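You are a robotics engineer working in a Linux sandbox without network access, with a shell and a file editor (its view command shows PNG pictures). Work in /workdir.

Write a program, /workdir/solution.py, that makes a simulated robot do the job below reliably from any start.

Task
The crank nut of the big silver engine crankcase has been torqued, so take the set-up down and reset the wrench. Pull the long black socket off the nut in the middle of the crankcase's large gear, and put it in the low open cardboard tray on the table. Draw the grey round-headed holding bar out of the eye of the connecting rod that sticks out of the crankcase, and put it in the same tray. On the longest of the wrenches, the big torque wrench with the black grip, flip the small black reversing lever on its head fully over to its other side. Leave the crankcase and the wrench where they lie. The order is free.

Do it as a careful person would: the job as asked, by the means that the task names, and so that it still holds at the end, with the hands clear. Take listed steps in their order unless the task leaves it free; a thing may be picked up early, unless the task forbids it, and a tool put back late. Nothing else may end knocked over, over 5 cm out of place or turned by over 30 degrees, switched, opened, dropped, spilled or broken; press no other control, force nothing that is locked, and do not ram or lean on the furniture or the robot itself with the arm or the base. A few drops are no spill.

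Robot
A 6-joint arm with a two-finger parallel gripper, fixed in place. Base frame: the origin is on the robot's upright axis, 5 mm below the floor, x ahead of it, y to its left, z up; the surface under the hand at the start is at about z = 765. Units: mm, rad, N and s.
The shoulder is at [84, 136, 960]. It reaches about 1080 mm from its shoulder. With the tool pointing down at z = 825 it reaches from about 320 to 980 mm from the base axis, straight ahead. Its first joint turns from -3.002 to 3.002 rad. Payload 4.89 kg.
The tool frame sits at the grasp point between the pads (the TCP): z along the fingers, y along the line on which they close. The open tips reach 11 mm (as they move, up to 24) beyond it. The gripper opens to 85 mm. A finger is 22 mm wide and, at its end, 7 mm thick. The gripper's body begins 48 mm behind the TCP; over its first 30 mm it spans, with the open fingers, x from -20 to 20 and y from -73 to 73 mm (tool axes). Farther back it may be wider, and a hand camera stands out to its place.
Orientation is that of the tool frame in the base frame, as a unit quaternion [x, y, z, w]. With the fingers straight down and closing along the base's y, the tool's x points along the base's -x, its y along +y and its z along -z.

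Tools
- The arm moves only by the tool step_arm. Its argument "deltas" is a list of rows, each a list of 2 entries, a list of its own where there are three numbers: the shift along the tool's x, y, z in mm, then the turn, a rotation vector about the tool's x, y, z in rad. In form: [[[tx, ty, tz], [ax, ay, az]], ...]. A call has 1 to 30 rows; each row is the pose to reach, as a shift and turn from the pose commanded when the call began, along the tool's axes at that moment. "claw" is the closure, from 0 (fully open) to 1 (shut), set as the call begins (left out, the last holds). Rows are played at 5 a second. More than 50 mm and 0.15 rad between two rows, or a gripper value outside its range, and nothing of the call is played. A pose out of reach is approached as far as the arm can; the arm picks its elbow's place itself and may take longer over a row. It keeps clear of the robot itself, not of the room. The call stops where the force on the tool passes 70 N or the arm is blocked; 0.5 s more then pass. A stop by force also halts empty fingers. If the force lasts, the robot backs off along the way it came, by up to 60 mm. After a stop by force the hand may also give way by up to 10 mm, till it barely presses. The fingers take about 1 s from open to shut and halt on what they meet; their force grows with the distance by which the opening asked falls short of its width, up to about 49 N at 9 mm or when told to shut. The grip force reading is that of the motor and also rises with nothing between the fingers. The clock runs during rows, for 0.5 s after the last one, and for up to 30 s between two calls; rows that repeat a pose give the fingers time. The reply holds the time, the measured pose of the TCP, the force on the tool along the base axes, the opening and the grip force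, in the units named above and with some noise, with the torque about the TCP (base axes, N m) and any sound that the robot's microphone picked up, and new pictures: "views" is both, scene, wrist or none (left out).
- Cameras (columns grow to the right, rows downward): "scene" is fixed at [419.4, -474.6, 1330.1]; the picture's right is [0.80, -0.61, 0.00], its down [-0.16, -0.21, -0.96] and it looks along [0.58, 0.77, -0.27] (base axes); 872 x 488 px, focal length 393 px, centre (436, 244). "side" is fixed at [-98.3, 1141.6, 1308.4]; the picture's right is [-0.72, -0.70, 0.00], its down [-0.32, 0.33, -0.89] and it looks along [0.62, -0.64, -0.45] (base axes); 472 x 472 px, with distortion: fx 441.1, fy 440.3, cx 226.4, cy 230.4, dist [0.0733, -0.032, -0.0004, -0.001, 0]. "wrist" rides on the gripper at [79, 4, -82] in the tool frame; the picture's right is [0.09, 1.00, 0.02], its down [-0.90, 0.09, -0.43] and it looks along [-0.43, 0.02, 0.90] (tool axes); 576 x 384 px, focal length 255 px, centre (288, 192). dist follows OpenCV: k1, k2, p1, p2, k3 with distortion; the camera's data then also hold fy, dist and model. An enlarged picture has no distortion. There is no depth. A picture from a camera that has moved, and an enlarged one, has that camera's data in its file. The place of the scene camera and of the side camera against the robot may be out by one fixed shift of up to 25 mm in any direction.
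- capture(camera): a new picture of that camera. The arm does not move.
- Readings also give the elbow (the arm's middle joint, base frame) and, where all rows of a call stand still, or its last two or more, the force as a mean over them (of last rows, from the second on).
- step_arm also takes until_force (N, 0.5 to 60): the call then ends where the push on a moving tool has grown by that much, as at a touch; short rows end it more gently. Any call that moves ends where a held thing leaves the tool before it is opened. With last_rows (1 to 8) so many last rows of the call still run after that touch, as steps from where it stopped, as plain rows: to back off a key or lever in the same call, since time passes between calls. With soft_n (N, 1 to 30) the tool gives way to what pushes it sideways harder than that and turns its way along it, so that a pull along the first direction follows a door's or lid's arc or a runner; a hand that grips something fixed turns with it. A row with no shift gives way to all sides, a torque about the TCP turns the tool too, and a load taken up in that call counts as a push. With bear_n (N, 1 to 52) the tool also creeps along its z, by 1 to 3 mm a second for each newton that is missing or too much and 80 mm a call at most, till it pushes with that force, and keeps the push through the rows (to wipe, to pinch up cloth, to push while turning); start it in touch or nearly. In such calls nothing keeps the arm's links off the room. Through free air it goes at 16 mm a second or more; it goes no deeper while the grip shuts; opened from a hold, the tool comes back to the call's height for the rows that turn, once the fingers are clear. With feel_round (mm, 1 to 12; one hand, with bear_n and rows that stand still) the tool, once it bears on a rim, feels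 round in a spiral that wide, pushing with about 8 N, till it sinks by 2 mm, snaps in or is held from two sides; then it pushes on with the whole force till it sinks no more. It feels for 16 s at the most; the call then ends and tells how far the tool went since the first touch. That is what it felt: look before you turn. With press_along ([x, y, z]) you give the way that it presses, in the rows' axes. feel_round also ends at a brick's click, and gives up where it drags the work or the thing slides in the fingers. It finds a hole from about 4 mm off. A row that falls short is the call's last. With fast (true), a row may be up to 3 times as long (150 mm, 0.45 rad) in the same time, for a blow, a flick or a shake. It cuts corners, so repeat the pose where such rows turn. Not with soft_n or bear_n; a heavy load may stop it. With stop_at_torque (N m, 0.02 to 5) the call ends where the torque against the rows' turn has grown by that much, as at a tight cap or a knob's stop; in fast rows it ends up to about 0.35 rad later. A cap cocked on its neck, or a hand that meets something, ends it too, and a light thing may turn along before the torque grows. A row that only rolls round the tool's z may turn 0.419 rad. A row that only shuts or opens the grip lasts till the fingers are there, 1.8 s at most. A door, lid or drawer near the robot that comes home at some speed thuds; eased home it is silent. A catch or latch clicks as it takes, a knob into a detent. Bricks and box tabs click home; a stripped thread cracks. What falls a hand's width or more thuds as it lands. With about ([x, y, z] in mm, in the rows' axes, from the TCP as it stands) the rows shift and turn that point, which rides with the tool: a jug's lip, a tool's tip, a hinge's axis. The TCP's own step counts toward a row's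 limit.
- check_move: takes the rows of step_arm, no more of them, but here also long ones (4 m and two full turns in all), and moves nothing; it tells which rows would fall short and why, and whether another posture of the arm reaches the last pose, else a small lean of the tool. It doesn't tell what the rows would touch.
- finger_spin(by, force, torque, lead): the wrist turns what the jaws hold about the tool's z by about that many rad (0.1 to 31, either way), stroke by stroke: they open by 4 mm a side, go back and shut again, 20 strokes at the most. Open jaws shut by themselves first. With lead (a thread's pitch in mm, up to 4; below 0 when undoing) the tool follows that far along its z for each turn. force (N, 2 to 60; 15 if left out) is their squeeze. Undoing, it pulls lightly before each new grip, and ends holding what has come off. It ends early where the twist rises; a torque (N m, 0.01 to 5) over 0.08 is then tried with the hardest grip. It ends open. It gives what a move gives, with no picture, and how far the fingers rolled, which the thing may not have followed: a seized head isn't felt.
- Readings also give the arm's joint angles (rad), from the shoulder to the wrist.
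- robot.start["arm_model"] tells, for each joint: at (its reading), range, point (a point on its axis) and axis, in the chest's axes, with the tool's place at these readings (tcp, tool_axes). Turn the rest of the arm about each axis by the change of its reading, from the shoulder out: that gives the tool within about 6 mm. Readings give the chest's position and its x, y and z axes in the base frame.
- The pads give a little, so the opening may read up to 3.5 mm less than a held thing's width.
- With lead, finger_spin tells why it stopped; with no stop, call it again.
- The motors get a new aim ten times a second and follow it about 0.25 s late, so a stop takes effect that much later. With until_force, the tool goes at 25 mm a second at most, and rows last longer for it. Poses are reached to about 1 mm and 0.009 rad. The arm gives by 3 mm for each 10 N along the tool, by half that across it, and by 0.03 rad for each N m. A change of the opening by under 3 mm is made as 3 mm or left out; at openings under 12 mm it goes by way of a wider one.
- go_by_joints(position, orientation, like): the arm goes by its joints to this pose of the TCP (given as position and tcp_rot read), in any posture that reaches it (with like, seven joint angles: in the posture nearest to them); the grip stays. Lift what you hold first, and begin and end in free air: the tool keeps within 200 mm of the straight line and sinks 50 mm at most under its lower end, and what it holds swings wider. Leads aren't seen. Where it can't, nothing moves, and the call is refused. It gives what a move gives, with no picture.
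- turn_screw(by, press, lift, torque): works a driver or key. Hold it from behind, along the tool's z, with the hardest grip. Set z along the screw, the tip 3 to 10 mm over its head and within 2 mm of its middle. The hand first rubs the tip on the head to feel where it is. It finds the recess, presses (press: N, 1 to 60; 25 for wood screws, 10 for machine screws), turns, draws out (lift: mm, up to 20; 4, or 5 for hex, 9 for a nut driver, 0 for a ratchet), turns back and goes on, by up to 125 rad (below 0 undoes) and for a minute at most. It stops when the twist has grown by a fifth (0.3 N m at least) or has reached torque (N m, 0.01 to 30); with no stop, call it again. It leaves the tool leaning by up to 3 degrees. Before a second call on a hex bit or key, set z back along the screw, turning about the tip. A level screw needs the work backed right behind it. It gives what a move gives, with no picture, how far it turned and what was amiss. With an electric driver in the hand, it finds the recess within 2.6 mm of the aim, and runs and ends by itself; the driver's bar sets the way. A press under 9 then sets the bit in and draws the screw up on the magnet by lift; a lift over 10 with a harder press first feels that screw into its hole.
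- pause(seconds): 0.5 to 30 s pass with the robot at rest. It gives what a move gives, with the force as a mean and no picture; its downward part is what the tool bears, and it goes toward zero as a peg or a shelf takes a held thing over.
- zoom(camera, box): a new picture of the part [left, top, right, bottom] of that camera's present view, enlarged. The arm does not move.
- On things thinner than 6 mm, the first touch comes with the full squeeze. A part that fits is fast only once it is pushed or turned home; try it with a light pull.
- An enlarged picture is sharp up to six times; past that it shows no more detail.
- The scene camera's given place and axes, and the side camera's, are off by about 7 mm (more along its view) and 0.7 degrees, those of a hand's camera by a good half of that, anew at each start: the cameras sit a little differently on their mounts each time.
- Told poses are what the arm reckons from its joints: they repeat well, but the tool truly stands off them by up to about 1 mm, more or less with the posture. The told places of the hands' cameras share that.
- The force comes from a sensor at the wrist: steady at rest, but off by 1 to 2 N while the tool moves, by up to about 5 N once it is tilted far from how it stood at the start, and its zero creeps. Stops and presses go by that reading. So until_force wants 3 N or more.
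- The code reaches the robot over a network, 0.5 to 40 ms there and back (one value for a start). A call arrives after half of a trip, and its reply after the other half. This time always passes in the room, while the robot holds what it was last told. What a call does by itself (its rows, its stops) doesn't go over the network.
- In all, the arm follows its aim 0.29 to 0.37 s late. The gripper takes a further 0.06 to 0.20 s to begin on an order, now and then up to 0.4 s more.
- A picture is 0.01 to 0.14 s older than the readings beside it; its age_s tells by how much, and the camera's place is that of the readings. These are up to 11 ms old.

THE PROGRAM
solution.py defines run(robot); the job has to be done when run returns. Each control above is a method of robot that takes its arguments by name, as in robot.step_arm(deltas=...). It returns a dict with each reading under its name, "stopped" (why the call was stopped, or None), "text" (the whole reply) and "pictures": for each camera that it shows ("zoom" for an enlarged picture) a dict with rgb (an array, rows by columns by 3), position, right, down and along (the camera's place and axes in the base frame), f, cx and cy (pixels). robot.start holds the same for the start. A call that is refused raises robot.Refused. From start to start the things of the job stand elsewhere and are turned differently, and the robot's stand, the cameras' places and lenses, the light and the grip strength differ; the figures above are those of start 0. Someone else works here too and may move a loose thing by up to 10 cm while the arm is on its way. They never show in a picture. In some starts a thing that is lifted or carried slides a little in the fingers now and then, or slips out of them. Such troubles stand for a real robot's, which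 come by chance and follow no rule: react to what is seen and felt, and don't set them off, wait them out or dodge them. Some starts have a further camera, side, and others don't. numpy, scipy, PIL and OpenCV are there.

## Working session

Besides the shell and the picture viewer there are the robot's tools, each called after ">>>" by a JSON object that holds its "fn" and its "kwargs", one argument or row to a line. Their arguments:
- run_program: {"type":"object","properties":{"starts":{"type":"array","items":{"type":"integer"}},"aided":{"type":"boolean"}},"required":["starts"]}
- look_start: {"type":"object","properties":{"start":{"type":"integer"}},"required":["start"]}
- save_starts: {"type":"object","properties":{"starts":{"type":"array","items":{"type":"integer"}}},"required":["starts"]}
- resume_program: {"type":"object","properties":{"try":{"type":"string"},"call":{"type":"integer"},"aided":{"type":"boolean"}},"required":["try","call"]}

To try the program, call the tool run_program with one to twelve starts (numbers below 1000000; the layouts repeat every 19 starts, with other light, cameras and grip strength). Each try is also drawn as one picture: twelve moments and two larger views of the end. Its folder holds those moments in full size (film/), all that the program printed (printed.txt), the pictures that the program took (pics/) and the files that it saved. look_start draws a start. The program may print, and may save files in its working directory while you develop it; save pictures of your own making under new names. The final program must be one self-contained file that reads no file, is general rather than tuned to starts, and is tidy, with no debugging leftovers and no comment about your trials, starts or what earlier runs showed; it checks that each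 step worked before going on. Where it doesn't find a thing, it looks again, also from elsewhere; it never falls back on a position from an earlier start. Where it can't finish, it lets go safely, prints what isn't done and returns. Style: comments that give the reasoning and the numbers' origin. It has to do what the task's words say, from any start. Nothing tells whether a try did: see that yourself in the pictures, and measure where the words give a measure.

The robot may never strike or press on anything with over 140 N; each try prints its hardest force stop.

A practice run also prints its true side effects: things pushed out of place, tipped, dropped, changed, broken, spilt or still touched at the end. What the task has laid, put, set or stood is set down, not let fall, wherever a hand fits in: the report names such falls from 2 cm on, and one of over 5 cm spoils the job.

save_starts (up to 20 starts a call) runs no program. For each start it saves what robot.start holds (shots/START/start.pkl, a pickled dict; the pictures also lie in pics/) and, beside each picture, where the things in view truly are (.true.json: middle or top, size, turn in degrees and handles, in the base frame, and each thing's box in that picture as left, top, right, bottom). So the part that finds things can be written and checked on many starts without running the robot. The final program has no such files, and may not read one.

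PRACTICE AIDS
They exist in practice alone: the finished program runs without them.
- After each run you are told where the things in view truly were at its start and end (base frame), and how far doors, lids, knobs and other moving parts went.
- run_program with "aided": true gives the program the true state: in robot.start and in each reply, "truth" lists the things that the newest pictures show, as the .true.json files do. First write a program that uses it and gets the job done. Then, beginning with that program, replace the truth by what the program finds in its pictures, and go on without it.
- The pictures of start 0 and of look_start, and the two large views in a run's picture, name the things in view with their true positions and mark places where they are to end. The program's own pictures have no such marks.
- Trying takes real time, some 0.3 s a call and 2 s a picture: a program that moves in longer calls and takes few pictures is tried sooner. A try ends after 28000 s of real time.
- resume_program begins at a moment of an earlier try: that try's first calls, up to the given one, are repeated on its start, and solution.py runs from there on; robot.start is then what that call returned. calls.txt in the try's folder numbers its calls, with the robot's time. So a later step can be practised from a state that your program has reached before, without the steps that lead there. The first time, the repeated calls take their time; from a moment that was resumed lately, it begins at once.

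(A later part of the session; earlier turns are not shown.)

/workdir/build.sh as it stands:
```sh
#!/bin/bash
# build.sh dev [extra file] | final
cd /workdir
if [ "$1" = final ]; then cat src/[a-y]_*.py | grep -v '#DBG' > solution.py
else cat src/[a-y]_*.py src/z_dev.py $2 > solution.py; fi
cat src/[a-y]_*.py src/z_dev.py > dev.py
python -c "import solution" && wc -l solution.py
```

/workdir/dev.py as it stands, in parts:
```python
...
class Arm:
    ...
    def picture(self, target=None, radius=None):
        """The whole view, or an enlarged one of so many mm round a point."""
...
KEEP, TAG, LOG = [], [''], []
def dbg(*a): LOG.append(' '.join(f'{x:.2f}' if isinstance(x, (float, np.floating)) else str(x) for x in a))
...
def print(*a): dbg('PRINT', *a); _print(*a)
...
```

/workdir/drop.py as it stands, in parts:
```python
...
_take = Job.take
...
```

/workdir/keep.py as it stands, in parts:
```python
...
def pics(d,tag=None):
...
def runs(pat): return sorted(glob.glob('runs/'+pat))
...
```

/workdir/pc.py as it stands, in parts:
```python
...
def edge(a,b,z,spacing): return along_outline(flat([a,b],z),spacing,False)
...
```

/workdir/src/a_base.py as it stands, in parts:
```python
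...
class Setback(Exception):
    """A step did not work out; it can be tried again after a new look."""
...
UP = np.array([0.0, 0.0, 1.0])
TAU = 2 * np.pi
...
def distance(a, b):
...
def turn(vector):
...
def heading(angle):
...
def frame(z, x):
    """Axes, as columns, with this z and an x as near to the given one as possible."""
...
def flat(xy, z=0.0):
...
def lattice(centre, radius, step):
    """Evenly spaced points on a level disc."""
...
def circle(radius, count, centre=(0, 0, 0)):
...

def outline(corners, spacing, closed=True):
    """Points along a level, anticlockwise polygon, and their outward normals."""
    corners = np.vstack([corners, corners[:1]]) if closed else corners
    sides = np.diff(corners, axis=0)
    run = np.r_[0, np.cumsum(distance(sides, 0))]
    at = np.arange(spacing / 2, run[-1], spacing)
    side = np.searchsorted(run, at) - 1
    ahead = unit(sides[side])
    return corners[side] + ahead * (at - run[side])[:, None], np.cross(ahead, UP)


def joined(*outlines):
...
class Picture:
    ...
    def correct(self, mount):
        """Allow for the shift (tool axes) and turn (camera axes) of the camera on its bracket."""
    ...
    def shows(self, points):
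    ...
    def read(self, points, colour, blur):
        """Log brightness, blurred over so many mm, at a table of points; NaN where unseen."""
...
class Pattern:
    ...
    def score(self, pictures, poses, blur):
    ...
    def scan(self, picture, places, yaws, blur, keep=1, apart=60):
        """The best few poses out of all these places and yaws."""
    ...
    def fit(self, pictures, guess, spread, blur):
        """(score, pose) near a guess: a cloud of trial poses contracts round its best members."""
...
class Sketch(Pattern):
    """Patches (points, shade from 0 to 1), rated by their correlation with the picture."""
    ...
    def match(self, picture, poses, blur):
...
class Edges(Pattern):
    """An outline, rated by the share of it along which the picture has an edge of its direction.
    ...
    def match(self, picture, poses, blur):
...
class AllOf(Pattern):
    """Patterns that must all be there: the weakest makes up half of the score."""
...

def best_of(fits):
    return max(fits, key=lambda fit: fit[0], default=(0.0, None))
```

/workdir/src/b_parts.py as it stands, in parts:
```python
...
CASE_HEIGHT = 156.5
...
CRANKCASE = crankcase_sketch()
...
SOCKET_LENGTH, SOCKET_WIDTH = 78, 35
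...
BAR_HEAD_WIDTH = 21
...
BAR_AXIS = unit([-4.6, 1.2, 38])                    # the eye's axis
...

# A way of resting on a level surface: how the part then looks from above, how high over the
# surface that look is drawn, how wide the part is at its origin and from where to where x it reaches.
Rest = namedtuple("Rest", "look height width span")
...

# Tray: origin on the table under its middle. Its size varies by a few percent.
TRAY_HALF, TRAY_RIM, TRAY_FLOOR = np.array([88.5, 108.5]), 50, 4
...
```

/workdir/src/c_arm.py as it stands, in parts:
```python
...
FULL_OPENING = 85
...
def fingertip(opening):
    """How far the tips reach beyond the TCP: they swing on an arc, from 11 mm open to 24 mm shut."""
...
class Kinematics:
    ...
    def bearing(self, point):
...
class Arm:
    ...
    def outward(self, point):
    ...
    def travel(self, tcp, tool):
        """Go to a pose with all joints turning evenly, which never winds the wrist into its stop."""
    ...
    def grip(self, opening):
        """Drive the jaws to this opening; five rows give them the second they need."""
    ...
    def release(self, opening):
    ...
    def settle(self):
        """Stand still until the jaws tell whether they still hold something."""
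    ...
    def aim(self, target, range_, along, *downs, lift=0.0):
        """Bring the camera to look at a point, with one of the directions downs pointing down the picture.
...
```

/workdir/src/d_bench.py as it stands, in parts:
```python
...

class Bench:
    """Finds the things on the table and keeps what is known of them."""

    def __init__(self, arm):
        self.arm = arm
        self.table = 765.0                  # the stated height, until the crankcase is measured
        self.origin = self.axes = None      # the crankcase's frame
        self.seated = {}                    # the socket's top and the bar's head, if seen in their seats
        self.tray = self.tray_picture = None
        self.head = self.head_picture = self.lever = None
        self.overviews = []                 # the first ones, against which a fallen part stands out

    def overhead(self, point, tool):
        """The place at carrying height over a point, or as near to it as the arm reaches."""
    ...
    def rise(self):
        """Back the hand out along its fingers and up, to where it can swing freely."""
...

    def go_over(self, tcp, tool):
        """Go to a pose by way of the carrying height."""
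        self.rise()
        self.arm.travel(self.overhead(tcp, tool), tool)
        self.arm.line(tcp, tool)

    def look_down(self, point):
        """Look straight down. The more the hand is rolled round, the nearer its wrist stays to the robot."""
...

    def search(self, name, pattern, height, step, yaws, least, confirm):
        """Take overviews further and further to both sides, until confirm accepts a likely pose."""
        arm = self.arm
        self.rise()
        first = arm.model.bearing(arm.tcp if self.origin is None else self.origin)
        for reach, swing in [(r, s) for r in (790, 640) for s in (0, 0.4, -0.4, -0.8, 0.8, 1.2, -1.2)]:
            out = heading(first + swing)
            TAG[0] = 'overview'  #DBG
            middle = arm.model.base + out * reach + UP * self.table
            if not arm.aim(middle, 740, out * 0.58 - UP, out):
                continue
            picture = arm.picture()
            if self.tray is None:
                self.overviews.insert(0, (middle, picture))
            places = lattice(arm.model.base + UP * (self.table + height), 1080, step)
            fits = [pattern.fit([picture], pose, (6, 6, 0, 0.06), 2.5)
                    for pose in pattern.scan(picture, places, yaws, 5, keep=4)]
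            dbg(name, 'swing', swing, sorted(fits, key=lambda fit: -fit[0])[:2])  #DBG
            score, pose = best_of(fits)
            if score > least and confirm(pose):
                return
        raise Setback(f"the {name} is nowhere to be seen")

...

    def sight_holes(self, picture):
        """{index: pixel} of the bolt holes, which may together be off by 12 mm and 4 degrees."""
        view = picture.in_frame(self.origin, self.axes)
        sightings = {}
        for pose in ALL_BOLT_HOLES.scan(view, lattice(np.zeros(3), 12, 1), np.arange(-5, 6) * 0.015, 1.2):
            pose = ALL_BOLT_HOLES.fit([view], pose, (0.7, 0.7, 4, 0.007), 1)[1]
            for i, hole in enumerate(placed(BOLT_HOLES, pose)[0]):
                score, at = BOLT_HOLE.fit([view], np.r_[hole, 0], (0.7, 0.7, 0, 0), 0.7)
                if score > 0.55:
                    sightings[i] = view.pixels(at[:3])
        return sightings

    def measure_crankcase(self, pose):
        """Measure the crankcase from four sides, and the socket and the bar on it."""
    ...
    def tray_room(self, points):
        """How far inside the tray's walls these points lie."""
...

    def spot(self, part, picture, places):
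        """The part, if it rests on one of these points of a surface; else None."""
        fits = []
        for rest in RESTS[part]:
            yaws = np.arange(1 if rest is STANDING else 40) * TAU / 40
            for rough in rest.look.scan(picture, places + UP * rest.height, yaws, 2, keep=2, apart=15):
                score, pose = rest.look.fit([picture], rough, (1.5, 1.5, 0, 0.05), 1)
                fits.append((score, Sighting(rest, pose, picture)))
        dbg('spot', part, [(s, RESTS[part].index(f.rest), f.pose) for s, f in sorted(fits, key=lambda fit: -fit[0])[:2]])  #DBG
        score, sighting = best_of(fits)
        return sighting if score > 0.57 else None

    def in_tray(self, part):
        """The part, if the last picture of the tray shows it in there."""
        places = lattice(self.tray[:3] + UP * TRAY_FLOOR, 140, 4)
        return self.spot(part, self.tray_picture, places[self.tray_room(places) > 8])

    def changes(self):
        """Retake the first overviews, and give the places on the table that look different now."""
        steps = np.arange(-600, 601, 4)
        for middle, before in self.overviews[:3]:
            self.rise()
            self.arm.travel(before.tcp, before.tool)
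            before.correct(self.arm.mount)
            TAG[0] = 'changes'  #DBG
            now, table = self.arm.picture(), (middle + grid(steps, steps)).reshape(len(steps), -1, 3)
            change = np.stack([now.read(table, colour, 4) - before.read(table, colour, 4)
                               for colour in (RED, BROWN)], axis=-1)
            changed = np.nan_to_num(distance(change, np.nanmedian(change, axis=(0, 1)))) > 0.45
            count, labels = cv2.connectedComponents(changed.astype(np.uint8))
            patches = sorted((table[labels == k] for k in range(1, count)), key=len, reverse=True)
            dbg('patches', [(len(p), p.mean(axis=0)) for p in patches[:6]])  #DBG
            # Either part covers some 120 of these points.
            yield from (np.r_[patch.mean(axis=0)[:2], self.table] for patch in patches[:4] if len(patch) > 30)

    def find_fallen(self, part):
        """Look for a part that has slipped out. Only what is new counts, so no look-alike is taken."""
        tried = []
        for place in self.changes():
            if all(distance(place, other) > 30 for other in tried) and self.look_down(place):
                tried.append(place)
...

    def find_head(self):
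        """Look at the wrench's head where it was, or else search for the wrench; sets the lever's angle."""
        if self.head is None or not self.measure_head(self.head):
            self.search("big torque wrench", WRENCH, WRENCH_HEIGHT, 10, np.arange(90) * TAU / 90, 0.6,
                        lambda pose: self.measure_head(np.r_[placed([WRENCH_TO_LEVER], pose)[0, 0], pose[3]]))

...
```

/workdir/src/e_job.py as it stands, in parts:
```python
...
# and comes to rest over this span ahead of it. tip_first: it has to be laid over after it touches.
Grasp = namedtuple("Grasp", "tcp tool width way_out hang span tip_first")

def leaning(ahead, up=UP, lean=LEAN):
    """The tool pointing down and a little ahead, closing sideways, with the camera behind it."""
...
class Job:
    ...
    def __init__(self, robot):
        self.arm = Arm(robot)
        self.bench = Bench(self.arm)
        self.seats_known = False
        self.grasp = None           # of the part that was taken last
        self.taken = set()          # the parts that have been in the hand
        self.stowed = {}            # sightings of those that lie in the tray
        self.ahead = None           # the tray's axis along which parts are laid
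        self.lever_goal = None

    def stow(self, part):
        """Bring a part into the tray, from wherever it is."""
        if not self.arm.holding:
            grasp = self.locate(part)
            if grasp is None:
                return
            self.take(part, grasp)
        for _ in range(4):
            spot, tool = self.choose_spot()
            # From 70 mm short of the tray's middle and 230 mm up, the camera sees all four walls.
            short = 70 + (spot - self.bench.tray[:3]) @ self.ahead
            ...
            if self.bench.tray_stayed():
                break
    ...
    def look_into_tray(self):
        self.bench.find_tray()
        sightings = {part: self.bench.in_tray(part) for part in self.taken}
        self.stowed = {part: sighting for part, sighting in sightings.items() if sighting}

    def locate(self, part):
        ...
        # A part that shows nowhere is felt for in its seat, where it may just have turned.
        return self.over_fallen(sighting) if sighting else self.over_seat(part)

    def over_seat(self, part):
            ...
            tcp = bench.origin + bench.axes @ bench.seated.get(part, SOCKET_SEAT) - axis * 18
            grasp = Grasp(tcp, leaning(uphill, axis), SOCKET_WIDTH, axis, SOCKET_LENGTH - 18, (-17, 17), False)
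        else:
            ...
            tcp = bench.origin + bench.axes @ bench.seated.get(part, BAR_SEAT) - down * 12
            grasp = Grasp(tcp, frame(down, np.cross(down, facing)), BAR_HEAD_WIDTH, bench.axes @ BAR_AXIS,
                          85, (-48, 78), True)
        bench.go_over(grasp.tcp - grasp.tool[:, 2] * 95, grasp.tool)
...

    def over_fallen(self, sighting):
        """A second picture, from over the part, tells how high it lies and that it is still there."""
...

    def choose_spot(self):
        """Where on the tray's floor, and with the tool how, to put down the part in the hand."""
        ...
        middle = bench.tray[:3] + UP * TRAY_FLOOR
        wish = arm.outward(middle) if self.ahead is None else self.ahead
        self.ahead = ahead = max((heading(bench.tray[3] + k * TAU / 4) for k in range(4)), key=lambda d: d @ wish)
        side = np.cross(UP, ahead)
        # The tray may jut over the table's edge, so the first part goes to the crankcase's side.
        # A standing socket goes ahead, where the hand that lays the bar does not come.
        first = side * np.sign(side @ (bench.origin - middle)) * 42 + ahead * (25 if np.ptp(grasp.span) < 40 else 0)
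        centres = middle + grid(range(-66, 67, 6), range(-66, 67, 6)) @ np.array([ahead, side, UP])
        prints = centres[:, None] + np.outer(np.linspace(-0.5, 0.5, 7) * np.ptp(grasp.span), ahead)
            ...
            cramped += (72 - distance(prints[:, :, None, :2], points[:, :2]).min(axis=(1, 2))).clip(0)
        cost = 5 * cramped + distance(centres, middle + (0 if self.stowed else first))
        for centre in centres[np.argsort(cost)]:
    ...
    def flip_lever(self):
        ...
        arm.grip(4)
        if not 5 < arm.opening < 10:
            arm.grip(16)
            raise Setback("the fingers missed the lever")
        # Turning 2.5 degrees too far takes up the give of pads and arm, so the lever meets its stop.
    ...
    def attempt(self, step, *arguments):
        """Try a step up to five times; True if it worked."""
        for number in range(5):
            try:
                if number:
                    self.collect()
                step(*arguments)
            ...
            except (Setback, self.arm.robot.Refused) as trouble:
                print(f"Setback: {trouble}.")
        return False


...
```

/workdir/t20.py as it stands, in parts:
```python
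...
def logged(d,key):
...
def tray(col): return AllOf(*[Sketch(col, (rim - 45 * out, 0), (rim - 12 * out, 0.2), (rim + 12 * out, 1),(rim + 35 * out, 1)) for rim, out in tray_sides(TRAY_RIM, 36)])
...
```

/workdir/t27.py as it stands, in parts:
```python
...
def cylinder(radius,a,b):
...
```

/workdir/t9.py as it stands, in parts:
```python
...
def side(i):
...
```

```bash
cd /workdir && cat src/z_dev.py && echo ------- && cat drop.py && echo ------- && cat t26.py && echo ------ && cat t27.py && echo ------ && cat t28.py && echo ----- && cat t31.py && echo ---- && cat keep.py && cat t20.py
```

```text
# ---- development only
import pickle, traceback, time
np.set_printoptions(precision=2, suppress=True, linewidth=250, legacy='1.25')
KEEP, TAG, LOG = [], [''], []
def dbg(*a): LOG.append(' '.join(f'{x:.2f}' if isinstance(x, (float, np.floating)) else str(x) for x in a))
class Spy:
    def __init__(s, robot): s.r = robot; s.start = robot.start; s.Refused = robot.Refused; s.seen = {}; s.truth(robot.start)
    def truth(s, r):
        for t in r.get('truth') or []:
            if t['name'] in ('card tray', 'large torque wrench', 'engine crankcase', 'deep socket', 'crank holding bar'):
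                p = t.get('centre') or t.get('top')
                if t['name'] not in s.seen or distance(p, s.seen[t['name']]) > 4: dbg('   TRUE', t['name'], p, t.get('yaw'), t.get('tilt')); s.seen[t['name']] = p
        for p in (r.get('pictures') or {}).values(): p['truth'] = r.get('truth')
    def __getattr__(s, name):
        def call(**k):
            HOOK(s, name, k)
            r = getattr(s.r, name)(**k); s.__dict__['n'] = s.__dict__.get('n', 0) + 1; s.truth(r)
            if 'position' in r and name not in ('zoom', 'capture'):
                extra = [l for l in r['text'].split('\n') if l.split(':')[0] not in ('clock', 'position', 'tcp_rot', 'wrist_force', 'wrist_torque', 'gripper_width', 'grasp_force', 'joint angles', 'elbow', 'chest position', 'chest axes', 'mean force') and 'joints allow' not in l]
                dbg(f"  #{s.n} t={r['clock']} n={len(k.get('deltas', []))}", {a: b for a, b in k.items() if a != 'deltas'}, r['position'], 'F', r['wrist_force'], 'w', r['gripper_width'], 'g', r['grasp_force'], extra or '')
            return r
        return call
def HOOK(spy, name, k): pass
_run = run
_print = print
def print(*a): dbg('PRINT', *a); _print(*a)
def run(robot):
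    t = time.process_time()
    try: _run(Spy(robot))
    except Exception: dbg(traceback.format_exc()); _print('CRASH', traceback.format_exc()[-300:])
    dbg('cpu', time.process_time() - t)
    open('log.txt', 'w').write('\n'.join(LOG) + '\n'); pickle.dump(KEEP, open('keep.pkl', 'wb'))
-------
# deliberate drops: which part and when follows from the start's lens data (a hash), for practice
_take = Job.take
STATE = {}
def scenario(spy):
    return int(abs(spy.start['position'][0] * 7 + spy.start['pictures']['wrist']['f'] * 1000 + spy.start['pictures']['wrist']['position'][0] * 10)) 
def slip(arm):
    r = arm.robot.r
    z = [[[0, 0, 0], [0, 0, 0]]]
    r.step_arm(deltas=z * 6, claw=1 - (arm.opening + 14) / 85)
    arm.note(r.step_arm(deltas=z * 6, claw=1.0))
    dbg('DROPPED at', arm.tcp, arm.opening)
PLAN = {}   # part -> where
def take(self, part, grasp):
    arm = self.arm
    if not STATE:
        k = scenario(arm.robot); STATE['k'] = k
        PLAN[SOCKET] = WHERE[k % len(WHERE)]; PLAN[BAR] = WHERE[k // 7 % len(WHERE)]; _print('PLAN', PLAN)
    where = PLAN.pop(part, None)
    if where is None: return _take(self, part, grasp)
    if isinstance(where, int):
        line = arm.line
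        def cut(tcp, tool=None, step=30, **o):
            if o.get('until_force') == 55:
                del arm.line
                line(arm.tcp + grasp.way_out * where, step=5, **o); slip(arm)
            return line(tcp, tool, step, **o)
        arm.line = cut
        return _take(self, part, grasp)
    _take(self, part, grasp)
    spot, tool = self.choose_spot()
    goal = self.bench.overhead(spot - self.ahead * 60, tool)
    if where == 'tray': self.bench.go_over(spot - self.ahead * 60 + UP * 230, tool)
    else: arm.travel(arm.tcp + (goal - arm.tcp) * where, tool)
    slip(arm)
Job.take = take
Job.flip_lever = lambda self: None
WHERE = [25, 50, 90, 140, 0.4, 0.7, 'tray']
-------
from t20 import *
import time,sys
from data import load
import pc
def truth(p,name):
    for t in p.truth or []:
        if t['name']==name: return np.array(t['centre'])
def cases():
    C=[]   # label, picture, centre, radius, {part: true middle or 'any'}
    for d in runs('011_start*'):
        table=logged(d,'tray')[-1][2]; seen=[]
        for p in pics(d,'fallen')+pics(d,'tray')[-1:]:
            a=p.axes@np.r_[((287.5,191.5)-p.centre)/p.f,1]; c=p.eye+a*(table-p.eye[2])/a[2]
            T={SOCKET:truth(p,'deep socket'),BAR:truth(p,'crank holding bar')}
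            T={k:v for k,v in T.items() if v is not None and v[2]<table+45}
            key=(np.round(c[:2]/60).tolist(),len(T))
            if key in seen: continue
            seen.append(key); C.append((d[-3:]+p.tag[0],p,c+UP*2,110,T))
    for d in runs('009_start*')+runs('010_start*'):
        T=logged(d,'tray')[-1]; P=pics(d,'tray')
        C+=[(d[-4:]+'e',P[0],T[:3]+UP*4,120,{}),(d[-4:]+'f',P[-1],T[:3]+UP*4,120,{SOCKET:None,BAR:None})]
    for s,D in list(load().items())[::2]:
        q=D['by']['lev'][0]
        for q in D['by']['wrench'][:1]+D['by']['survey'][:1]:
            p=Picture(q,q['tcp'],q['R'],85,pc.mount(s)); p.rgb=q['rgb']
            for n in ('small torque wrench setting grip','large torque wrench setting grip','small ratchet'):
                if n in D['T'] and p.shows(np.array(D['T'][n]['centre'])): C.append((str(s)+n[:7],p,np.r_[D['T'][n]['centre'][:2],D['table']],70,{}))
    return C
def sides(corners,colour,groups,spacing=5):
    pts,out=outline(corners,spacing); g=groups(pts,out)
    return [Edges((pts[g==k],out[g==k]),True,colour) for k in np.unique(g)]
def corners(*profile): return np.vstack([flat(profile)*[1,-1,1],flat(profile)[::-1]])
byn=lambda p,o: np.rint(np.arctan2(o[:,1],o[:,0])/(TAU/4))%4
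byq=lambda p,o: (p[:,1]>0)+2*(p[:,0]>-14)
CS=corners((-39,16.5),(39,16.5)); CE=corners((-54,8),(-44,11),(-24,11),*SHANK); CF=corners((-54,5),(-48,14),(-39,19.5),(-29,19.5),(-20,14),*SHANK)
def sock(col): return [(AllOf(*sides(CS,col,byn)),17,20),(AllOf(Edges(ring(16.5,32),False),Edges(outline(corners((-6.5,6.5),(6.5,6.5)),3.25))),78,10)]
def bar(col): return [(AllOf(*sides(CE,col,byq)),15,40),(AllOf(*sides(CF,col,byq)),10,40)]
V={SOCKET:[sock((2,0,-1)),sock((2,0,-1.5))],BAR:[bar((1.5,0,-2)),bar((.8,0,-1.3))]}
if __name__=='__main__':
    part=[SOCKET,BAR][int(sys.argv[1])]; C=cases(); print(len(C))
    for looks in V[part]:
        pos,neg=[],[]; t=time.time()
        for label,p,c,r,T in C:
            fits=[]
            for k,(look,h,n) in enumerate(looks):
                for q in look.scan(p,lattice(c+UP*h,r,4),np.arange(n)*TAU/40,2,keep=2,apart=15): fits.append((*look.fit([p],q,(1.5,1.5,0,.05),1),k))
            fits.sort(key=lambda f:-f[0])
            if not fits: continue
            true=(fits[0][1] if T[part] is None else T[part]) if part in T else None
            good=[f for f in fits if true is not None and distance(f[1][:2],true[:2])<25]; bad=[f for f in fits if true is None or distance(f[1][:2],true[:2])>=25]
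            if true is not None and distance(true[:2],c[:2])<r-10: pos.append((round(float(good[0][0]),2),label,good[0][2]) if good else (0,label))
            if bad: neg.append((round(float(bad[0][0]),2),label,bad[0][2]))
        print('pos',len(pos),sorted(pos)[:8],'med',sorted(pos)[len(pos)//2]); print('neg',len(neg),sorted(neg)[::-1][:8],'t',(time.time()-t)/len(C),flush=True)
------
from t26 import *
def cylinder(radius,a,b):
    rim=circle(radius,16)@frame(np.subtract(b,a),np.ones(3)).T
    return np.vstack([rim+a,rim+b])
def barm(axis,droop): return [s@turn([0,droop,0]).T for s in (cylinder(20,(-34,0,0)-np.multiply(axis,10),(-34,0,0)+np.multiply(axis,10)),cylinder(9,(-20,0,0),(15,0,0)),cylinder(7,(5,0,0),(62,0,0)))]
M={SOCKET:[([cylinder(16.5,(-39,0,0),(39,0,0))],16.5,12),([cylinder(16.5,(0,0,-39),(0,0,39))],39,1)],BAR:[(barm((0,1,0),.135),15.5,24),(barm((0,0,1),0),10.5,24)]}
def silhouette(solids,eye,spacing):
    hulls=[cv2.convexHull((eye+(s-eye)*eye[2]/(eye[2]-s[:,2:]))[:,:2].astype(np.float32))[:,0] for s in solids]
    pts,out=joined(*[outline(flat(h),spacing) for h in hulls])
    free=[all(cv2.pointPolygonTest(h,(float(x),float(y)),False)<0 for h in hulls) for x,y,_ in pts+3*out]
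    return pts[free],out[free]
def rough(solids,eye,col):
    pts,out=silhouette(solids,eye,12); return AllOf(*[Sketch(col,(pts[k]-5*out[k],0),(pts[k]+7*out[k],1)) for k in (pts[:,1]>0,pts[:,1]<=0)])
def feats(p,solids,q,col):
    eye=(p.eye-q[:3])@turn(UP*q[3]); pts,out=silhouette(solids,eye,3)
    E=AllOf(Edges((pts,out),False),Edges((pts,out),True,col))
    s,q=E.fit([p],q,(2,2,0,.06),1.2); g=byn(pts,out)
    F={}
    for n,mk in (('grey',lambda k:Edges((pts[k],out[k]),False)),('col',lambda k:Edges((pts[k],out[k]),True,col)),('br',lambda k:Edges((pts[k],out[k]),True,(1,0,-1))),('sk',lambda k:Sketch(BROWN,(pts[k]-3*out[k],0),(pts[k]+4*out[k],1))),('skc',lambda k:Sketch(col,(pts[k]-3*out[k],0),(pts[k]+4*out[k],1)))):
        F[n]=[float(mk(k).score([p],q,1.2)[0]) for k in [g>=0]+[g==j for j in range(4)]]
    return s,q,F
COL={SOCKET:(2,0,-1.3),BAR:(1.5,0,-2)}
if __name__=='__main__':
    part=[SOCKET,BAR][int(sys.argv[1])]; C=cases(); R=[]; t=time.time()
    for label,p,c,r,T in C:
        for k,(solids,h,n) in enumerate(M[part]):
            S=rough(solids,(p.eye-c) if n==1 else UP*400,COL[part])
            for q in S.scan(p,lattice(c+UP*h,r,5),np.arange(n)*TAU/24,3,keep=2,apart=20):
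                s0,q=S.fit([p],q,(3,3,0,.1*(n>1)),2)
                s,q,F=feats(p,solids,q,COL[part]); eye=(p.eye-q[:3])@turn(UP*q[3])
                im=draw(p,placed(silhouette(solids,eye,8)[0],q),r=0); g=placed(grid(np.arange(-70,70),np.arange(-40,40)),q)[0].reshape(140,80,3).transpose(1,0,2)
                im=cv2.remap(im,p.pixels(g).astype(np.float32),None,cv2.INTER_LINEAR); im=np.clip(im*(100/im.mean()),0,255).astype(np.uint8)
                R.append(dict(label=label,k=k,s0=s0,s=s,q=q,F=F,im=im,has=part in T))
    pickle.dump(R,open('v/r%s.pkl'%sys.argv[1],'wb')); print(time.time()-t)
------
from keep import *
ims=[]
for i in (0,1):
    R=pickle.load(open('v/r%d.pkl'%i,'rb')); R.sort(key=lambda r:-r['s']); K=[]
    for r in R:
        if not any(r['label']==k['label'] and distance(r['q'][:2],k['q'][:2])<35 for k in K): K.append(r)
    for r in K[:54]:
        im=r['im'].copy(); cv2.putText(im,'%.2f %.2f k%d'%(r['s'],r['s0'],r['k']),(2,12),0,.42,(255,255,0),1); ims.append(im)
save(ims,'v/a.png',9,1.3)
-----
from keep import *
import itertools
TRUE=[[*range(12),14],[*range(19),25,29,30,31]]
G=[]
for i in (0,1):
    R=pickle.load(open('v/r%d.pkl'%i,'rb')); R.sort(key=lambda r:-r['s']); K=[]
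    for r in R:
        m=[k for k in K if r['label']==k[0]['label'] and distance(r['q'][:2],k[0]['q'][:2])<35]
        if m: m[0].append(r)
        else: K.append([r])
    tr=set(TRUE[i]); intray=lambda l:(len(l)==5 and l[-1] in 'ef') or (len(l)==4 and l[-1]=='t')
    if i==0:
        for l in {k[0]['label'] for k in K if len(k[0]['label'])==5 and k[0]['label'][-1]=='f'}:
            tr.add(max((j for j,k in enumerate(K) if k[0]['label']==l),key=lambda j:max([r['F']['sk'][0]+r['s'] for r in K[j] if r['k']==1],default=0)))
    G.append((K,tr))
    save([max(K[j],key=lambda r:r['s'])['im'] for j in sorted(tr)],'v/b%d.png'%i,10)
def sc(r,names,w): s=np.mean([r['F'][n][1:] for n in names],0); return w*s.min()+(1-w)*s.mean()
res=[]
for n in (1,2,3,4,5):
    for names in itertools.combinations(('grey','col','br','sk','skc'),n):
        for w in (.5,1):
            out=[];m=[]
            for K,tr in G:
                for where in (True,False):
                    S={j:max(sc(r,names,w) for r in k) for j,k in enumerate(K) if intray(k[0]['label'])==where}
                    pos=np.sort([v for j,v in S.items() if j in tr]); neg=np.sort([v for j,v in S.items() if j not in tr])[::-1]
                    out+=[pos[:2],neg[:2],'|']; m.append(pos[:2].mean()-neg[:2].mean())
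            res.append((np.mean(m)+min(m[0],m[2]),names,w,out))
for r in sorted(res,key=lambda r:-r[0])[:10]: print('%.2f'%r[0],r[1],r[2],*r[3])
----
import pickle,glob,numpy as np,cv2,importlib
import dev
from dev import *
from mont import mont
import builtins; print=builtins.print
def pics(d,tag=None):
    out=[]
    for data,tcp,tool,op,mount,t in pickle.load(open(d+'/keep.pkl','rb')):
        if tag is None or t==tag:
            p=Picture(data,tcp,tool,op,mount); p.rgb=data['rgb']; p.tag=t; p.tcp=tcp; p.truth=data.get('truth'); p.opening=op; out.append(p)
    dev.KEEP.clear()
    return out
def runs(pat): return sorted(glob.glob('runs/'+pat))
def draw(p,pts,col=(255,0,0),im=None,r=1):
    im=p.rgb.copy() if im is None else im
    for u,v in p.pixels(np.reshape(pts,(-1,3))): cv2.circle(im,(int(round(u)),int(round(v))),r,col,-1)
    return im
def save(ims,name,cols=3,scale=1):
    from PIL import Image
    ims=[cv2.resize(i,None,fx=scale,fy=scale,interpolation=cv2.INTER_AREA if scale<1 else cv2.INTER_CUBIC) for i in ims]
    while len(ims)%cols: ims.append(ims[0]*0)
    Image.fromarray(np.vstack([np.hstack(ims[i:i+cols]) for i in range(0,len(ims),cols)])).save(name)
from keep import *
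import re
def logged(d,key):
    return [np.array([float(x) for x in m.split()]) for m in re.findall(r'^%s [\d.]+ \[([^\]]*)\]'%key,open(d+'/log.txt').read(),re.M)]
def wrench(col):
    return AllOf(*[Sketch(col, (grid(SHAFT, [7 * side]), 0.3), (grid(SHAFT, [22 * side]), 0.9),
             (grid(HANDLE, [9 * side]), 0), (grid(HANDLE, [29 * side]), 1)) for side in (-1, 1)],
    Sketch(RED, (grid(HANDLE, (-8, 8)), 0), (grid(HANDLE, (-30, 30)), 1),
           (grid((-275, -250), (-8, 8)), 1), (grid((-135, -90), (-1, 1)), 1),
           (grid((205, 220, 235), [0]), 0)))
def tray(col): return AllOf(*[Sketch(col, (rim - 45 * out, 0), (rim - 12 * out, 0.2), (rim + 12 * out, 1),(rim + 35 * out, 1)) for rim, out in tray_sides(TRAY_RIM, 36)])
if __name__=='__main__':
  for d in runs('00[89]_start*'):
    h=logged(d,'head')
    if not h: continue
    h=h[0]; table=logged(d,'tray')[-1][2]; true=np.r_[h[:3]-turn(UP*h[3])@WRENCH_TO_LEVER,h[3]]
    p=pics(d,'overview')[-1]; line=d[-3:]
    for col in (RED,(2,0,-1.3),(3,0,-2.5),(3,0,-3)):
        W=wrench(col); places=lattice(np.array([60,0,table+14]),1080,10)
        fits=[W.fit([p],q,(6,6,0,.06),2.5) for q in W.scan(p,places,np.arange(90)*TAU/90,5,keep=4)]
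        good=lambda q: distance(q[:2],true[:2])<40 and abs(wrap(q[3]-true[3]))<.3
        line+='  %.2f/%.2f e%2d'%(max([s for s,q in fits if good(q)],default=0),max([s for s,q in fits if not good(q)],default=0),distance(best_of(fits)[1][:2],true[:2]))
    print(line,flush=True)
```

View /workdir/start0/pics/000_scene.png

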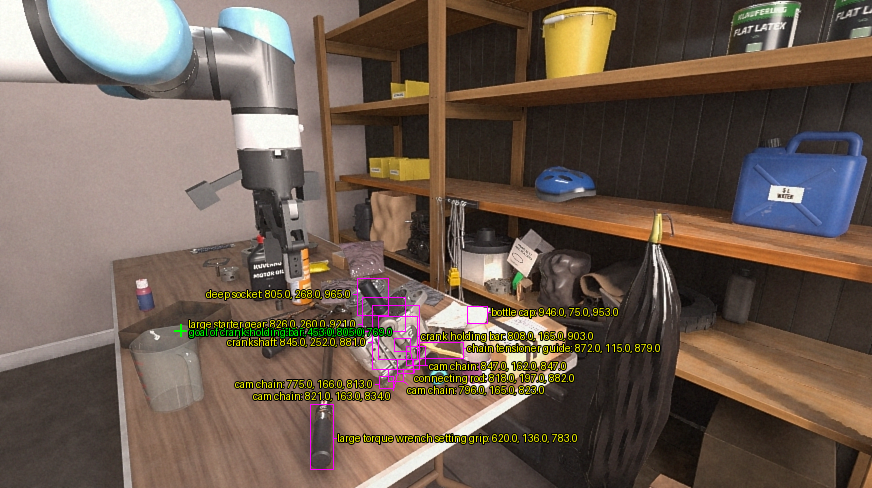

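```bash
cd /workdir && mkdir -p parts && cp -r src parts/src_v2 && cp dev.py parts/dev_v2.py && python - <<'E'
import re
a=open('src/a_base.py').read()
a=a.replace('''def outline(corners''','''def cylinder(radius, a, b):
    """Points on both rims of a cylinder whose axis runs from a to b."""
    rim = circle(radius, 16) @ frame(np.subtract(b, a), np.ones(3)).T
    return np.vstack([rim + a, rim + b])


def outline(corners''',1)
a=a.replace('''def best_of(fits):''','''class Rest:
    """One way for a loose part, made up of cylinders along its x, to rest on a level surface.

    Its origin then lies height mm over that surface, and there it is width mm wide.
    """

    def __init__(self, solids, colour, height, width, yaws):
        self.solids, self.colour, self.height, self.width, self.yaws = solids, colour, height, width, yaws
        self.span = np.vstack(solids)[:, 0].min(), np.vstack(solids)[:, 0].max()

    def silhouette(self, eye, spacing):
        """The outline as seen from an eye, drawn on the level plane through the origin."""
        shadows = [eye + (solid - eye) * eye[2] / (eye[2] - solid[:, 2:]) for solid in self.solids]
        hulls = [cv2.convexHull(np.float32(shadow[:, :2]))[:, 0] for shadow in shadows]
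        points, out = joined(*[outline(flat(hull), spacing) for hull in hulls])
        outer = [all(cv2.pointPolygonTest(hull, beside[:2].tolist(), False) < 0 for hull in hulls)
                 for beside in points + 3 * out]
        return points[outer], out[outer]

    def sketch(self, eye):
        """A rough pattern. A part that lies looks much the same from anywhere above; one that stands does not."""
        points, out = self.silhouette(eye if len(self.yaws) == 1 else UP * 400, 12)
        return AllOf(*[Sketch(self.colour, (points[half] - 5 * out[half], 0), (points[half] + 7 * out[half], 1))
                       for half in (points[:, 1] > 0, points[:, 1] <= 0)])

    def refine(self, picture, pose):
        """(score, pose) near a rough pose. All four sides must show, or a wrench's grip would pass."""
        points, out = self.silhouette((picture.eye - pose[:3]) @ turn(UP * pose[3]), 3)
        edges = AllOf(Edges((points, out), False), Edges((points, out), True, self.colour))
        pose = edges.fit([picture], pose, (2, 2, 0, 0.06), 1.2)[1]
        facing = np.rint(np.arctan2(out[:, 1], out[:, 0]) * 4 / TAU) % 4
        sides = []
        for line in [(points[facing == k], out[facing == k]) for k in range(4)]:
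            cues = (Edges(line, False), Edges(line, True, (1, 0, -1)),
                    Sketch(self.colour, (line[0] - 3 * line[1], 0), (line[0] + 4 * line[1], 1)))
            sides.append(np.mean([cue.match(picture, pose, 1.2) for cue in cues]))
        return (np.mean(sides) + min(sides)) / 2, pose


def best_of(fits):''',1)
open('src/a_base.py','w').write(a)
b=open('src/b_parts.py').read()
i=b.index('# A way of resting'); j=b.index('# Tray: origin')
b=b[:i]+'''
def bar_solids(across, droop):
    """Head, shoulder and pin; x counts from the shoulder's middle, and the head's axis runs across."""
    head, half = np.array([-34, 0, 0]), np.multiply(across, 10)
    solids = (cylinder(20, head - half, head + half), cylinder(9, (-20, 0, 0), (15, 0, 0)),
              cylinder(7, (5, 0, 0), (62, 0, 0)))
    return [solid @ turn([0, droop, 0]).T for solid in solids]


# Loose, the socket stands or lies, and the bar lies with its head on edge or flat. Both are less
# brown than wood and card; the socket is also darker, the bar lighter.
SOCKET, BAR = "socket", "holding bar"
SOCKET_COLOUR, BAR_COLOUR = (2, 0, -1.3), (1.5, 0, -2)
ALL_ROUND = np.arange(24) * TAU / 24
STANDING = Rest([cylinder(16.5, -39 * UP, 39 * UP)], SOCKET_COLOUR, 39, SOCKET_WIDTH, ALL_ROUND[:1])
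RESTS = {SOCKET: [STANDING,
                  Rest([cylinder(16.5, (-39, 0, 0), (39, 0, 0))], SOCKET_COLOUR, 16.5, SOCKET_WIDTH, ALL_ROUND[:12])],
         BAR: [Rest(bar_solids((0, 1, 0), 0.135), BAR_COLOUR, 15.5, 18, ALL_ROUND),
               Rest(bar_solids(UP, 0), BAR_COLOUR, 10.5, 18, ALL_ROUND)]}
Sighting = namedtuple("Sighting", "rest pose")

'''+b[j:]
open('src/b_parts.py','w').write(b)
E
./build.sh dev; cat > t32.py <<'E'
# rough scan in whole overviews: rank of the true fallen part
from t20 import *
import time
def truth(p,name):
    for t in p.truth or []:
        if t['name']==name: return np.array(t['centre'])
NAME={SOCKET:'deep socket',BAR:'crank holding bar'}
if __name__=='__main__':
  for d in runs('011_start*'):
    table=logged(d,'tray')[-1][2]; seen=set(); first=pics(d,'overview')
    for p in pics(d,'changes'):
        for part in (SOCKET,BAR):
            T=truth(p,NAME[part])
            if T is None or T[2]>table+45 or not p.shows(T): continue
            key=(part,tuple(np.round(T/10)),tuple(np.round(p.tcp/10)))
            if key in seen: continue
            seen.add(key); t=time.time(); F=[]
            places=lattice(np.array([60,0,table]),1000,6); places=places[p.shows(places)]
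            for k,rest in enumerate(RESTS[part]):
                S=rest.sketch(p.eye-places.mean(0))
                for q in S.scan(p,places+UP*rest.height,rest.yaws,3,keep=15,apart=40):
                    s,q=S.fit([p],q,(3,3,0,.1*(len(rest.yaws)>1)),2)
                    b=max([S.score([f],q,2)[0] for f in first[:3] if f.shows(q[:3])],default=0)
                    F.append((s,b,rest.refine(p,q)[0],k,distance(q[:2],T[:2])))
            F=np.array(F); good=F[:,4]<25
            def rk(v): return 'none' if not good.any() else '%d (%.2f/%.2f)'%((v[~good]>v[good].max()).sum(),v[good].max(),v[~good].max())
            print(d[-3:],part[:4],np.round(T-[0,0,table]),len(places),'rough',rk(F[:,0]),'new',rk(F[:,0]-F[:,1].clip(0)),'fine',rk(F[:,2]),'t %.1f'%(time.time()-t),flush=True)
E
python t32.py
```

```text
1145 solution.py
112 sock [691. 333.  16.] 21716 rough 2 (0.71/0.91) new 1 (0.08/0.30) fine 0 (0.42/0.39) t 2.8
112 sock [708. 354.  16.] 21694 rough 1 (0.71/0.90) new 0 (0.71/0.58) fine 0 (0.50/0.48) t 2.9
112 sock [496. 516.  20.] 21798 rough 1 (0.83/0.91) new 2 (0.64/0.70) fine 0 (0.38/0.33) t 2.8
112 hold [676.  33.  29.] 21798 rough 4 (0.77/0.83) new 1 (0.61/0.72) fine 0 (0.33/0.28) t 6.1
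112 hold [676.  33.  29.] 21842 rough 0 (0.84/0.82) new 0 (0.77/0.59) fine 0 (0.43/0.30) t 6.4
113 sock [454. 516.  17.] 22872 rough 0 (0.94/0.92) new 0 (0.94/0.60) fine 0 (0.60/0.39) t 2.5
113 sock [410. 798.  21.] 22812 rough 1 (0.84/0.91) new 0 (0.84/0.58) fine 0 (0.58/0.39) t 2.5
113 hold [616. 333.  11.] 22812 rough 0 (0.90/0.79) new 0 (0.85/0.59) fine 0 (0.50/0.25) t 6.3
114 sock [620. 309.  16.] 21237 rough 0 (0.94/0.84) new 0 (0.94/0.12) fine 0 (0.57/0.36) t 2.4
114 sock [483. 776.  20.] 21194 rough 2 (0.79/0.86) new 0 (0.57/0.42) fine 0 (0.58/0.33) t 2.4
114 hold [415. 779.  14.] 21194 rough 0 (0.85/0.81) new 0 (0.81/0.42) fine 0 (0.36/0.28) t 6.0
114 sock [483. 776.  20.] 20948 rough 2 (0.75/0.88) new 0 (0.54/0.33) fine 0 (0.57/0.29) t 2.5
114 hold [415. 779.  14.] 20948 rough 0 (0.84/0.81) new 0 (0.80/0.20) fine 0 (0.35/0.25) t 5.8
114 sock [483. 776.  20.] 21207 rough 3 (0.71/0.88) new 0 (0.49/0.33) fine 0 (0.56/0.28) t 2.5
114 hold [415. 779.  14.] 21207 rough 0 (0.84/0.81) new 0 (0.81/0.28) fine 0 (0.32/0.29) t 6.2
114 sock [483. 776.  20.] 21182 rough 2 (0.76/0.87) new 0 (0.51/0.24) fine 0 (0.51/0.31) t 2.7
114 hold [415. 779.  14.] 21182 rough 0 (0.84/0.81) new 0 (0.80/0.14) fine 7 (0.21/0.32) t 6.1
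115 sock [462. 151.  16.] 20326 rough 0 (0.94/0.90) new 17 (0.01/0.07) fine 0 (0.58/0.46) t 2.4
116 sock [ 409. -684.   17.] 22268 rough 1 (0.85/0.90) new 0 (0.85/0.64) fine 0 (0.55/0.44) t 2.4
116 sock [ 658. -528.   21.] 22336 rough 2 (0.76/0.89) new 0 (0.73/0.68) fine 1 (0.42/0.46) t 2.4
116 hold [  89. -680.   11.] 22336 rough 0 (0.90/0.84) new 0 (0.90/0.82) fine 0 (0.47/0.26) t 5.5
```

```bash
cd /workdir && python - <<'E'
b=open('src/b_parts.py').read()
b=b.replace('Sighting = namedtuple("Sighting", "rest pose")','Sighting = namedtuple("Sighting", "score pose rest")')
open('src/b_parts.py','w').write(b)
d=open('src/d_bench.py').read()
d=d.replace('''        self.origin = self.axes = None      # the crankcase's frame
''','''        self.origin = self.axes = None      # the crankcase's frame
''')
d=d.replace("        self.overviews = []                 # the first ones, against which a fallen part stands out\n",
            "        self.first_views = []               # overviews from before anything was taken\n")
d=d.replace('''    def go_over(self, tcp, tool):
        """Go to a pose by way of the carrying height."""
        self.rise()
        self.arm.travel(self.overhead(tcp, tool), tool)
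        self.arm.line(tcp, tool)
''','''    def go_over(self, tcp, tool, **options):
        """Go to a pose by way of the carrying height. True if a touch ended the way down."""
        self.rise()
        self.arm.travel(self.overhead(tcp, tool), tool)
        return self.arm.line(tcp, tool, **options)
''')
i=d.index('    def search('); j=d.index('    def sight_holes')
d=d[:i]+'''    def overviews(self):
        """Pictures of the table, further and further to both sides, and then of its near edge."""
        arm = self.arm
        first = arm.model.bearing(arm.tcp if self.origin is None else self.origin)
        for reach, range_, lean, swings in ((790, 740, 0.58, (0, 0.4, -0.4, -0.8, 0.8, 1.2, -1.2)),
                                            (540, 620, 0.1, (-0.8, 0, 0.8))):
            for swing in swings:
                out = heading(first + swing)
                self.rise()
                TAG[0] = 'overview'  #DBG
                if arm.aim(arm.model.base + out * reach + UP * self.table, range_, out * lean - UP, out):
                    yield arm.picture()

    def search(self, name, pattern, height, step, yaws, least, confirm):
        """Go through the overviews until confirm accepts a likely pose."""
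        places = lattice(self.arm.model.base + UP * (self.table + height), 1080, step)
        for picture in self.overviews():
            if self.tray is None:
                self.first_views.append(picture)
            fits = [pattern.fit([picture], pose, (6, 6, 0, 0.06), 2.5)
                    for pose in pattern.scan(picture, places, yaws, 5, keep=4)]
            dbg(name, 'swing', sorted(fits, key=lambda fit: -fit[0])[:2])  #DBG
            score, pose = best_of(fits)
            if score > least and confirm(pose):
                return
        raise Setback(f"the {name} is nowhere to be seen")

    def find_crankcase(self):
        """Look at the crankcase where it was, or else search for it."""
        if self.origin is None or not self.measure_crankcase(np.r_[self.origin, np.arctan2(*self.axes[1::-1, 0])]):
            # The sketch rates the whole set-up over 0.6, and other things under 0.55; it rates a bare crankcase lower.
            self.search("crankcase", CRANKCASE, CASE_HEIGHT, 12, np.arange(36) * TAU / 36,
                        0.55 if self.origin is None else 0.45, self.measure_crankcase)

'''+d[j:]
i=d.index('    def spot('); j=d.index('    def find_head')
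d=d[:i]+'''    def in_tray(self, part):
        """The part, if the last picture of the tray shows it in there."""
        floor = lattice(self.tray[:3] + UP * TRAY_FLOOR, 140, 5)
        return next(sightings(part, self.tray_picture, floor[self.tray_room(floor) > 8]), None)

    def is_new(self, sighting):
        """What lay there from the beginning is a look-alike, such as a wrench's grip."""
        _, pose, rest = sighting
        dbg('new?', pose, [rest.sketch(view.eye - pose[:3]).match(view, pose, 2)[0] for view in self.first_views])  #DBG
        return all(rest.sketch(view.eye - pose[:3]).match(view, pose, 2) < 0.55 for view in self.first_views)

    def find_fallen(self, part):
        """Look over the table for a part that has slipped out; None if it shows nowhere."""
        table = lattice(self.arm.model.base + UP * self.table, 1000, 6)
        for view in self.first_views:
            view.correct(self.arm.mount)
        for overview in self.overviews():
            for rough in filter(self.is_new, sightings(part, overview, table, keep=5, least=0.25)):
                place = np.r_[rough.pose[:2], self.table]
                near = distance(table, place) < 40
                if near.any() and self.look_down(place):
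                    TAG[0] = 'fallen'  #DBG
                    for sighting in filter(self.is_new, sightings(part, self.arm.picture(place, 120), table[near])):
                        return sighting
                table = table[~near]
        return None

'''+d[j:]
d=d.replace('''class Bench:''','''def sightings(part, picture, surface, keep=2, least=0.35):
    """Where a loose part rests on these points of a surface, the likeliest first.

    In close pictures the parts score over 0.4, and the tray's walls and the other part under 0.3.
    """
    surface, found = surface[picture.shows(surface)], []
    for rest in RESTS[part] if len(surface) else []:
        sketch = rest.sketch(picture.eye - surface.mean(axis=0))
        for pose in sketch.scan(picture, surface + UP * rest.height, rest.yaws, 3, keep, apart=25):
            pose = sketch.fit([picture], pose, (3, 3, 0, 0 if rest is STANDING else 0.1), 2)[1]
            found.append(Sighting(*rest.refine(picture, pose), rest))
    found.sort(key=lambda sighting: -sighting.score)
    dbg('spot', part, [(round(s.score, 2), RESTS[part].index(s.rest), s.pose) for s in found[:3]])  #DBG
    return (sighting for sighting in found if sighting.score > least)


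class Bench:''')
open('src/d_bench.py','w').write(d)

e=open('src/e_job.py').read()
e=e.replace('"tcp tool width way_out hang span tip_first"','"part tcp tool width way_out hang span tip_first"')
e=e.replace('''        self.seats_known = False
        self.grasp = None ''','''        self.upset = False          # there has been a setback since the hand was last known to be clear
        self.seats_known = False
        self.sense = -1             # which way round the hand came over a fallen part last
        self.grasp = None ''')
e=e.replace("self.take(part, grasp)","self.take(grasp)")
e=e.replace('''        sightings = {part: self.bench.in_tray(part) for part in self.taken}
        self.stowed = {part: sighting for part, sighting in sightings.items() if sighting}''','''        seen = {part: self.bench.in_tray(part) for part in self.taken}
        self.stowed = {part: sighting for part, sighting in seen.items() if sighting}''')
e=e.replace("self.over_fallen(sighting)","self.over_fallen(part, sighting)")
e=e.replace("grasp = Grasp(tcp, leaning(uphill, axis), SOCKET_WIDTH, axis, SOCKET_LENGTH - 18, (-17, 17), False)","grasp = Grasp(part, tcp, leaning(uphill, axis), SOCKET_WIDTH, axis, SOCKET_LENGTH - 18, (-17, 17), False)")
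e=e.replace('''Grasp(tcp, frame(down, np.cross(down, facing)), BAR_HEAD_WIDTH, bench.axes @ BAR_AXIS,
                          85''','''Grasp(part, tcp, frame(down, np.cross(down, facing)), BAR_HEAD_WIDTH, bench.axes @ BAR_AXIS,
                          85''')
i=e.index('    def over_fallen'); j=e.index('    def choose_spot')
e=e[:i]+'''    def over_fallen(self, part, sighting):
        _, pose, rest = sighting
        # The camera's side of the hand needs room. It is turned away from the crankcase first,
        # and the other way round at the next try.
        self.sense = -self.sense
        sense = self.sense * np.copysign(1, heading(pose[3]) @ (self.bench.origin - pose[:3]))
        tool = leaning(heading(pose[3]) * sense)
        # The fingertips end 5 mm under the part's middle.
        tcp = pose[:3] - tool[:, 2] * (fingertip(rest.width) - 5)
        if self.bench.go_over(tcp - tool[:, 2] * 90, tool, step=5, until_force=8):
            raise Setback(f"the hand met something on its way to the {part}")
        span = np.sort(np.multiply(rest.span, sense)) + 5
        return Grasp(part, tcp, tool, rest.width, UP, tcp[2] - pose[2] + rest.height, span, False)

    def take(self, grasp):
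        arm, part = self.arm, grasp.part
        arm.line(grasp.tcp - grasp.tool[:, 2] * 90, grasp.tool)
        arm.grip(grasp.width + 20)
        arm.line(grasp.tcp, grasp.tool, step=5, until_force=8)
        if distance(arm.tcp, grasp.tcp) > 5:
            raise Setback(f"the hand met something on its way to the {part}")
        self.taken.add(part)
        arm.grip(0)
        if abs(arm.opening - grasp.width) > 4:
            raise Setback(f"the fingers missed the {part}")
        self.grasp, arm.holding = grasp, True
        # A tight fit takes up to 49 N. Both parts are free after 60 mm.
        if arm.line(arm.tcp + grasp.way_out * 60, step=5, until_force=55):
            arm.release(grasp.width + 20)
            raise Setback(f"the {part} is stuck")
        arm.line(arm.tcp + grasp.way_out * 80)

'''+e[j:]
e=e.replace('''        wish = arm.outward(middle) if self.ahead is None else self.ahead
        self.ahead = ahead = max((heading(bench.tray[3] + k * TAU / 4) for k in range(4)), key=lambda d: d @ wish)
''','''        out = arm.outward(middle) if self.ahead is None else self.ahead
        self.ahead = ahead = max((heading(bench.tray[3] + k * TAU / 4) for k in range(4)), key=lambda d: d @ out)
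''')
e=e.replace('''        # The tray may jut over the table's edge, so the first part goes to the crankcase's side.
        # A standing socket goes ahead, where the hand that lays the bar does not come.
        first = side * np.sign(side @ (bench.origin - middle)) * 42 + ahead * (25 if np.ptp(grasp.span) < 40 else 0)
''','''        # The tray may jut over the table's edge, so the socket, being first, goes to the crankcase's
        # side. Standing, it also goes ahead, where the hand that lays the bar does not come.
        wish = middle + side * np.sign(side @ (bench.origin - middle)) * (42 if grasp.part == SOCKET else -30)
        wish += ahead * (25 if np.ptp(grasp.span) < 40 else 0)
''')
e=e.replace("distance(centres, middle + (0 if self.stowed else first))","distance(centres, wish)")
e=e.replace('''        if not 5 < arm.opening < 10:
            arm.grip(16)
''','''        if not 5 < arm.opening < 10:
''')
e=e.replace('''        self.seats_known = False
        self.arm.settle()
        self.bench.rise()
        self.arm.grip(0 if self.arm.holding else FULL_OPENING)
''','''        arm = self.arm
        arm.settle()
        # Fingers that hold no part may still have caught something, and must not drag it along.
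        arm.grip(0 if arm.holding else min(FULL_OPENING, arm.opening + 10))
        self.bench.rise()
        if not arm.holding:
            arm.grip(FULL_OPENING)
        self.seats_known = self.upset = False
''')
e=e.replace('''        for number in range(5):
            try:
                if number:
''','''        for _ in range(5):
            try:
                if self.upset:
''')
e=e.replace('''                print(f"Setback: {trouble}.")
''','''                print(f"Setback: {trouble}.")
                self.upset = True
''')
open('src/e_job.py','w').write(e)
s=open('drop.py').read()
s=s.replace('def take(self, part, grasp):\n    arm = self.arm','def take(self, grasp):\n    arm = self.arm; part = grasp.part').replace('_take(self, part, grasp)','_take(self, grasp)')
open('drop.py','w').write(s)
E
./build.sh dev
```

```text
1148 solution.py
```

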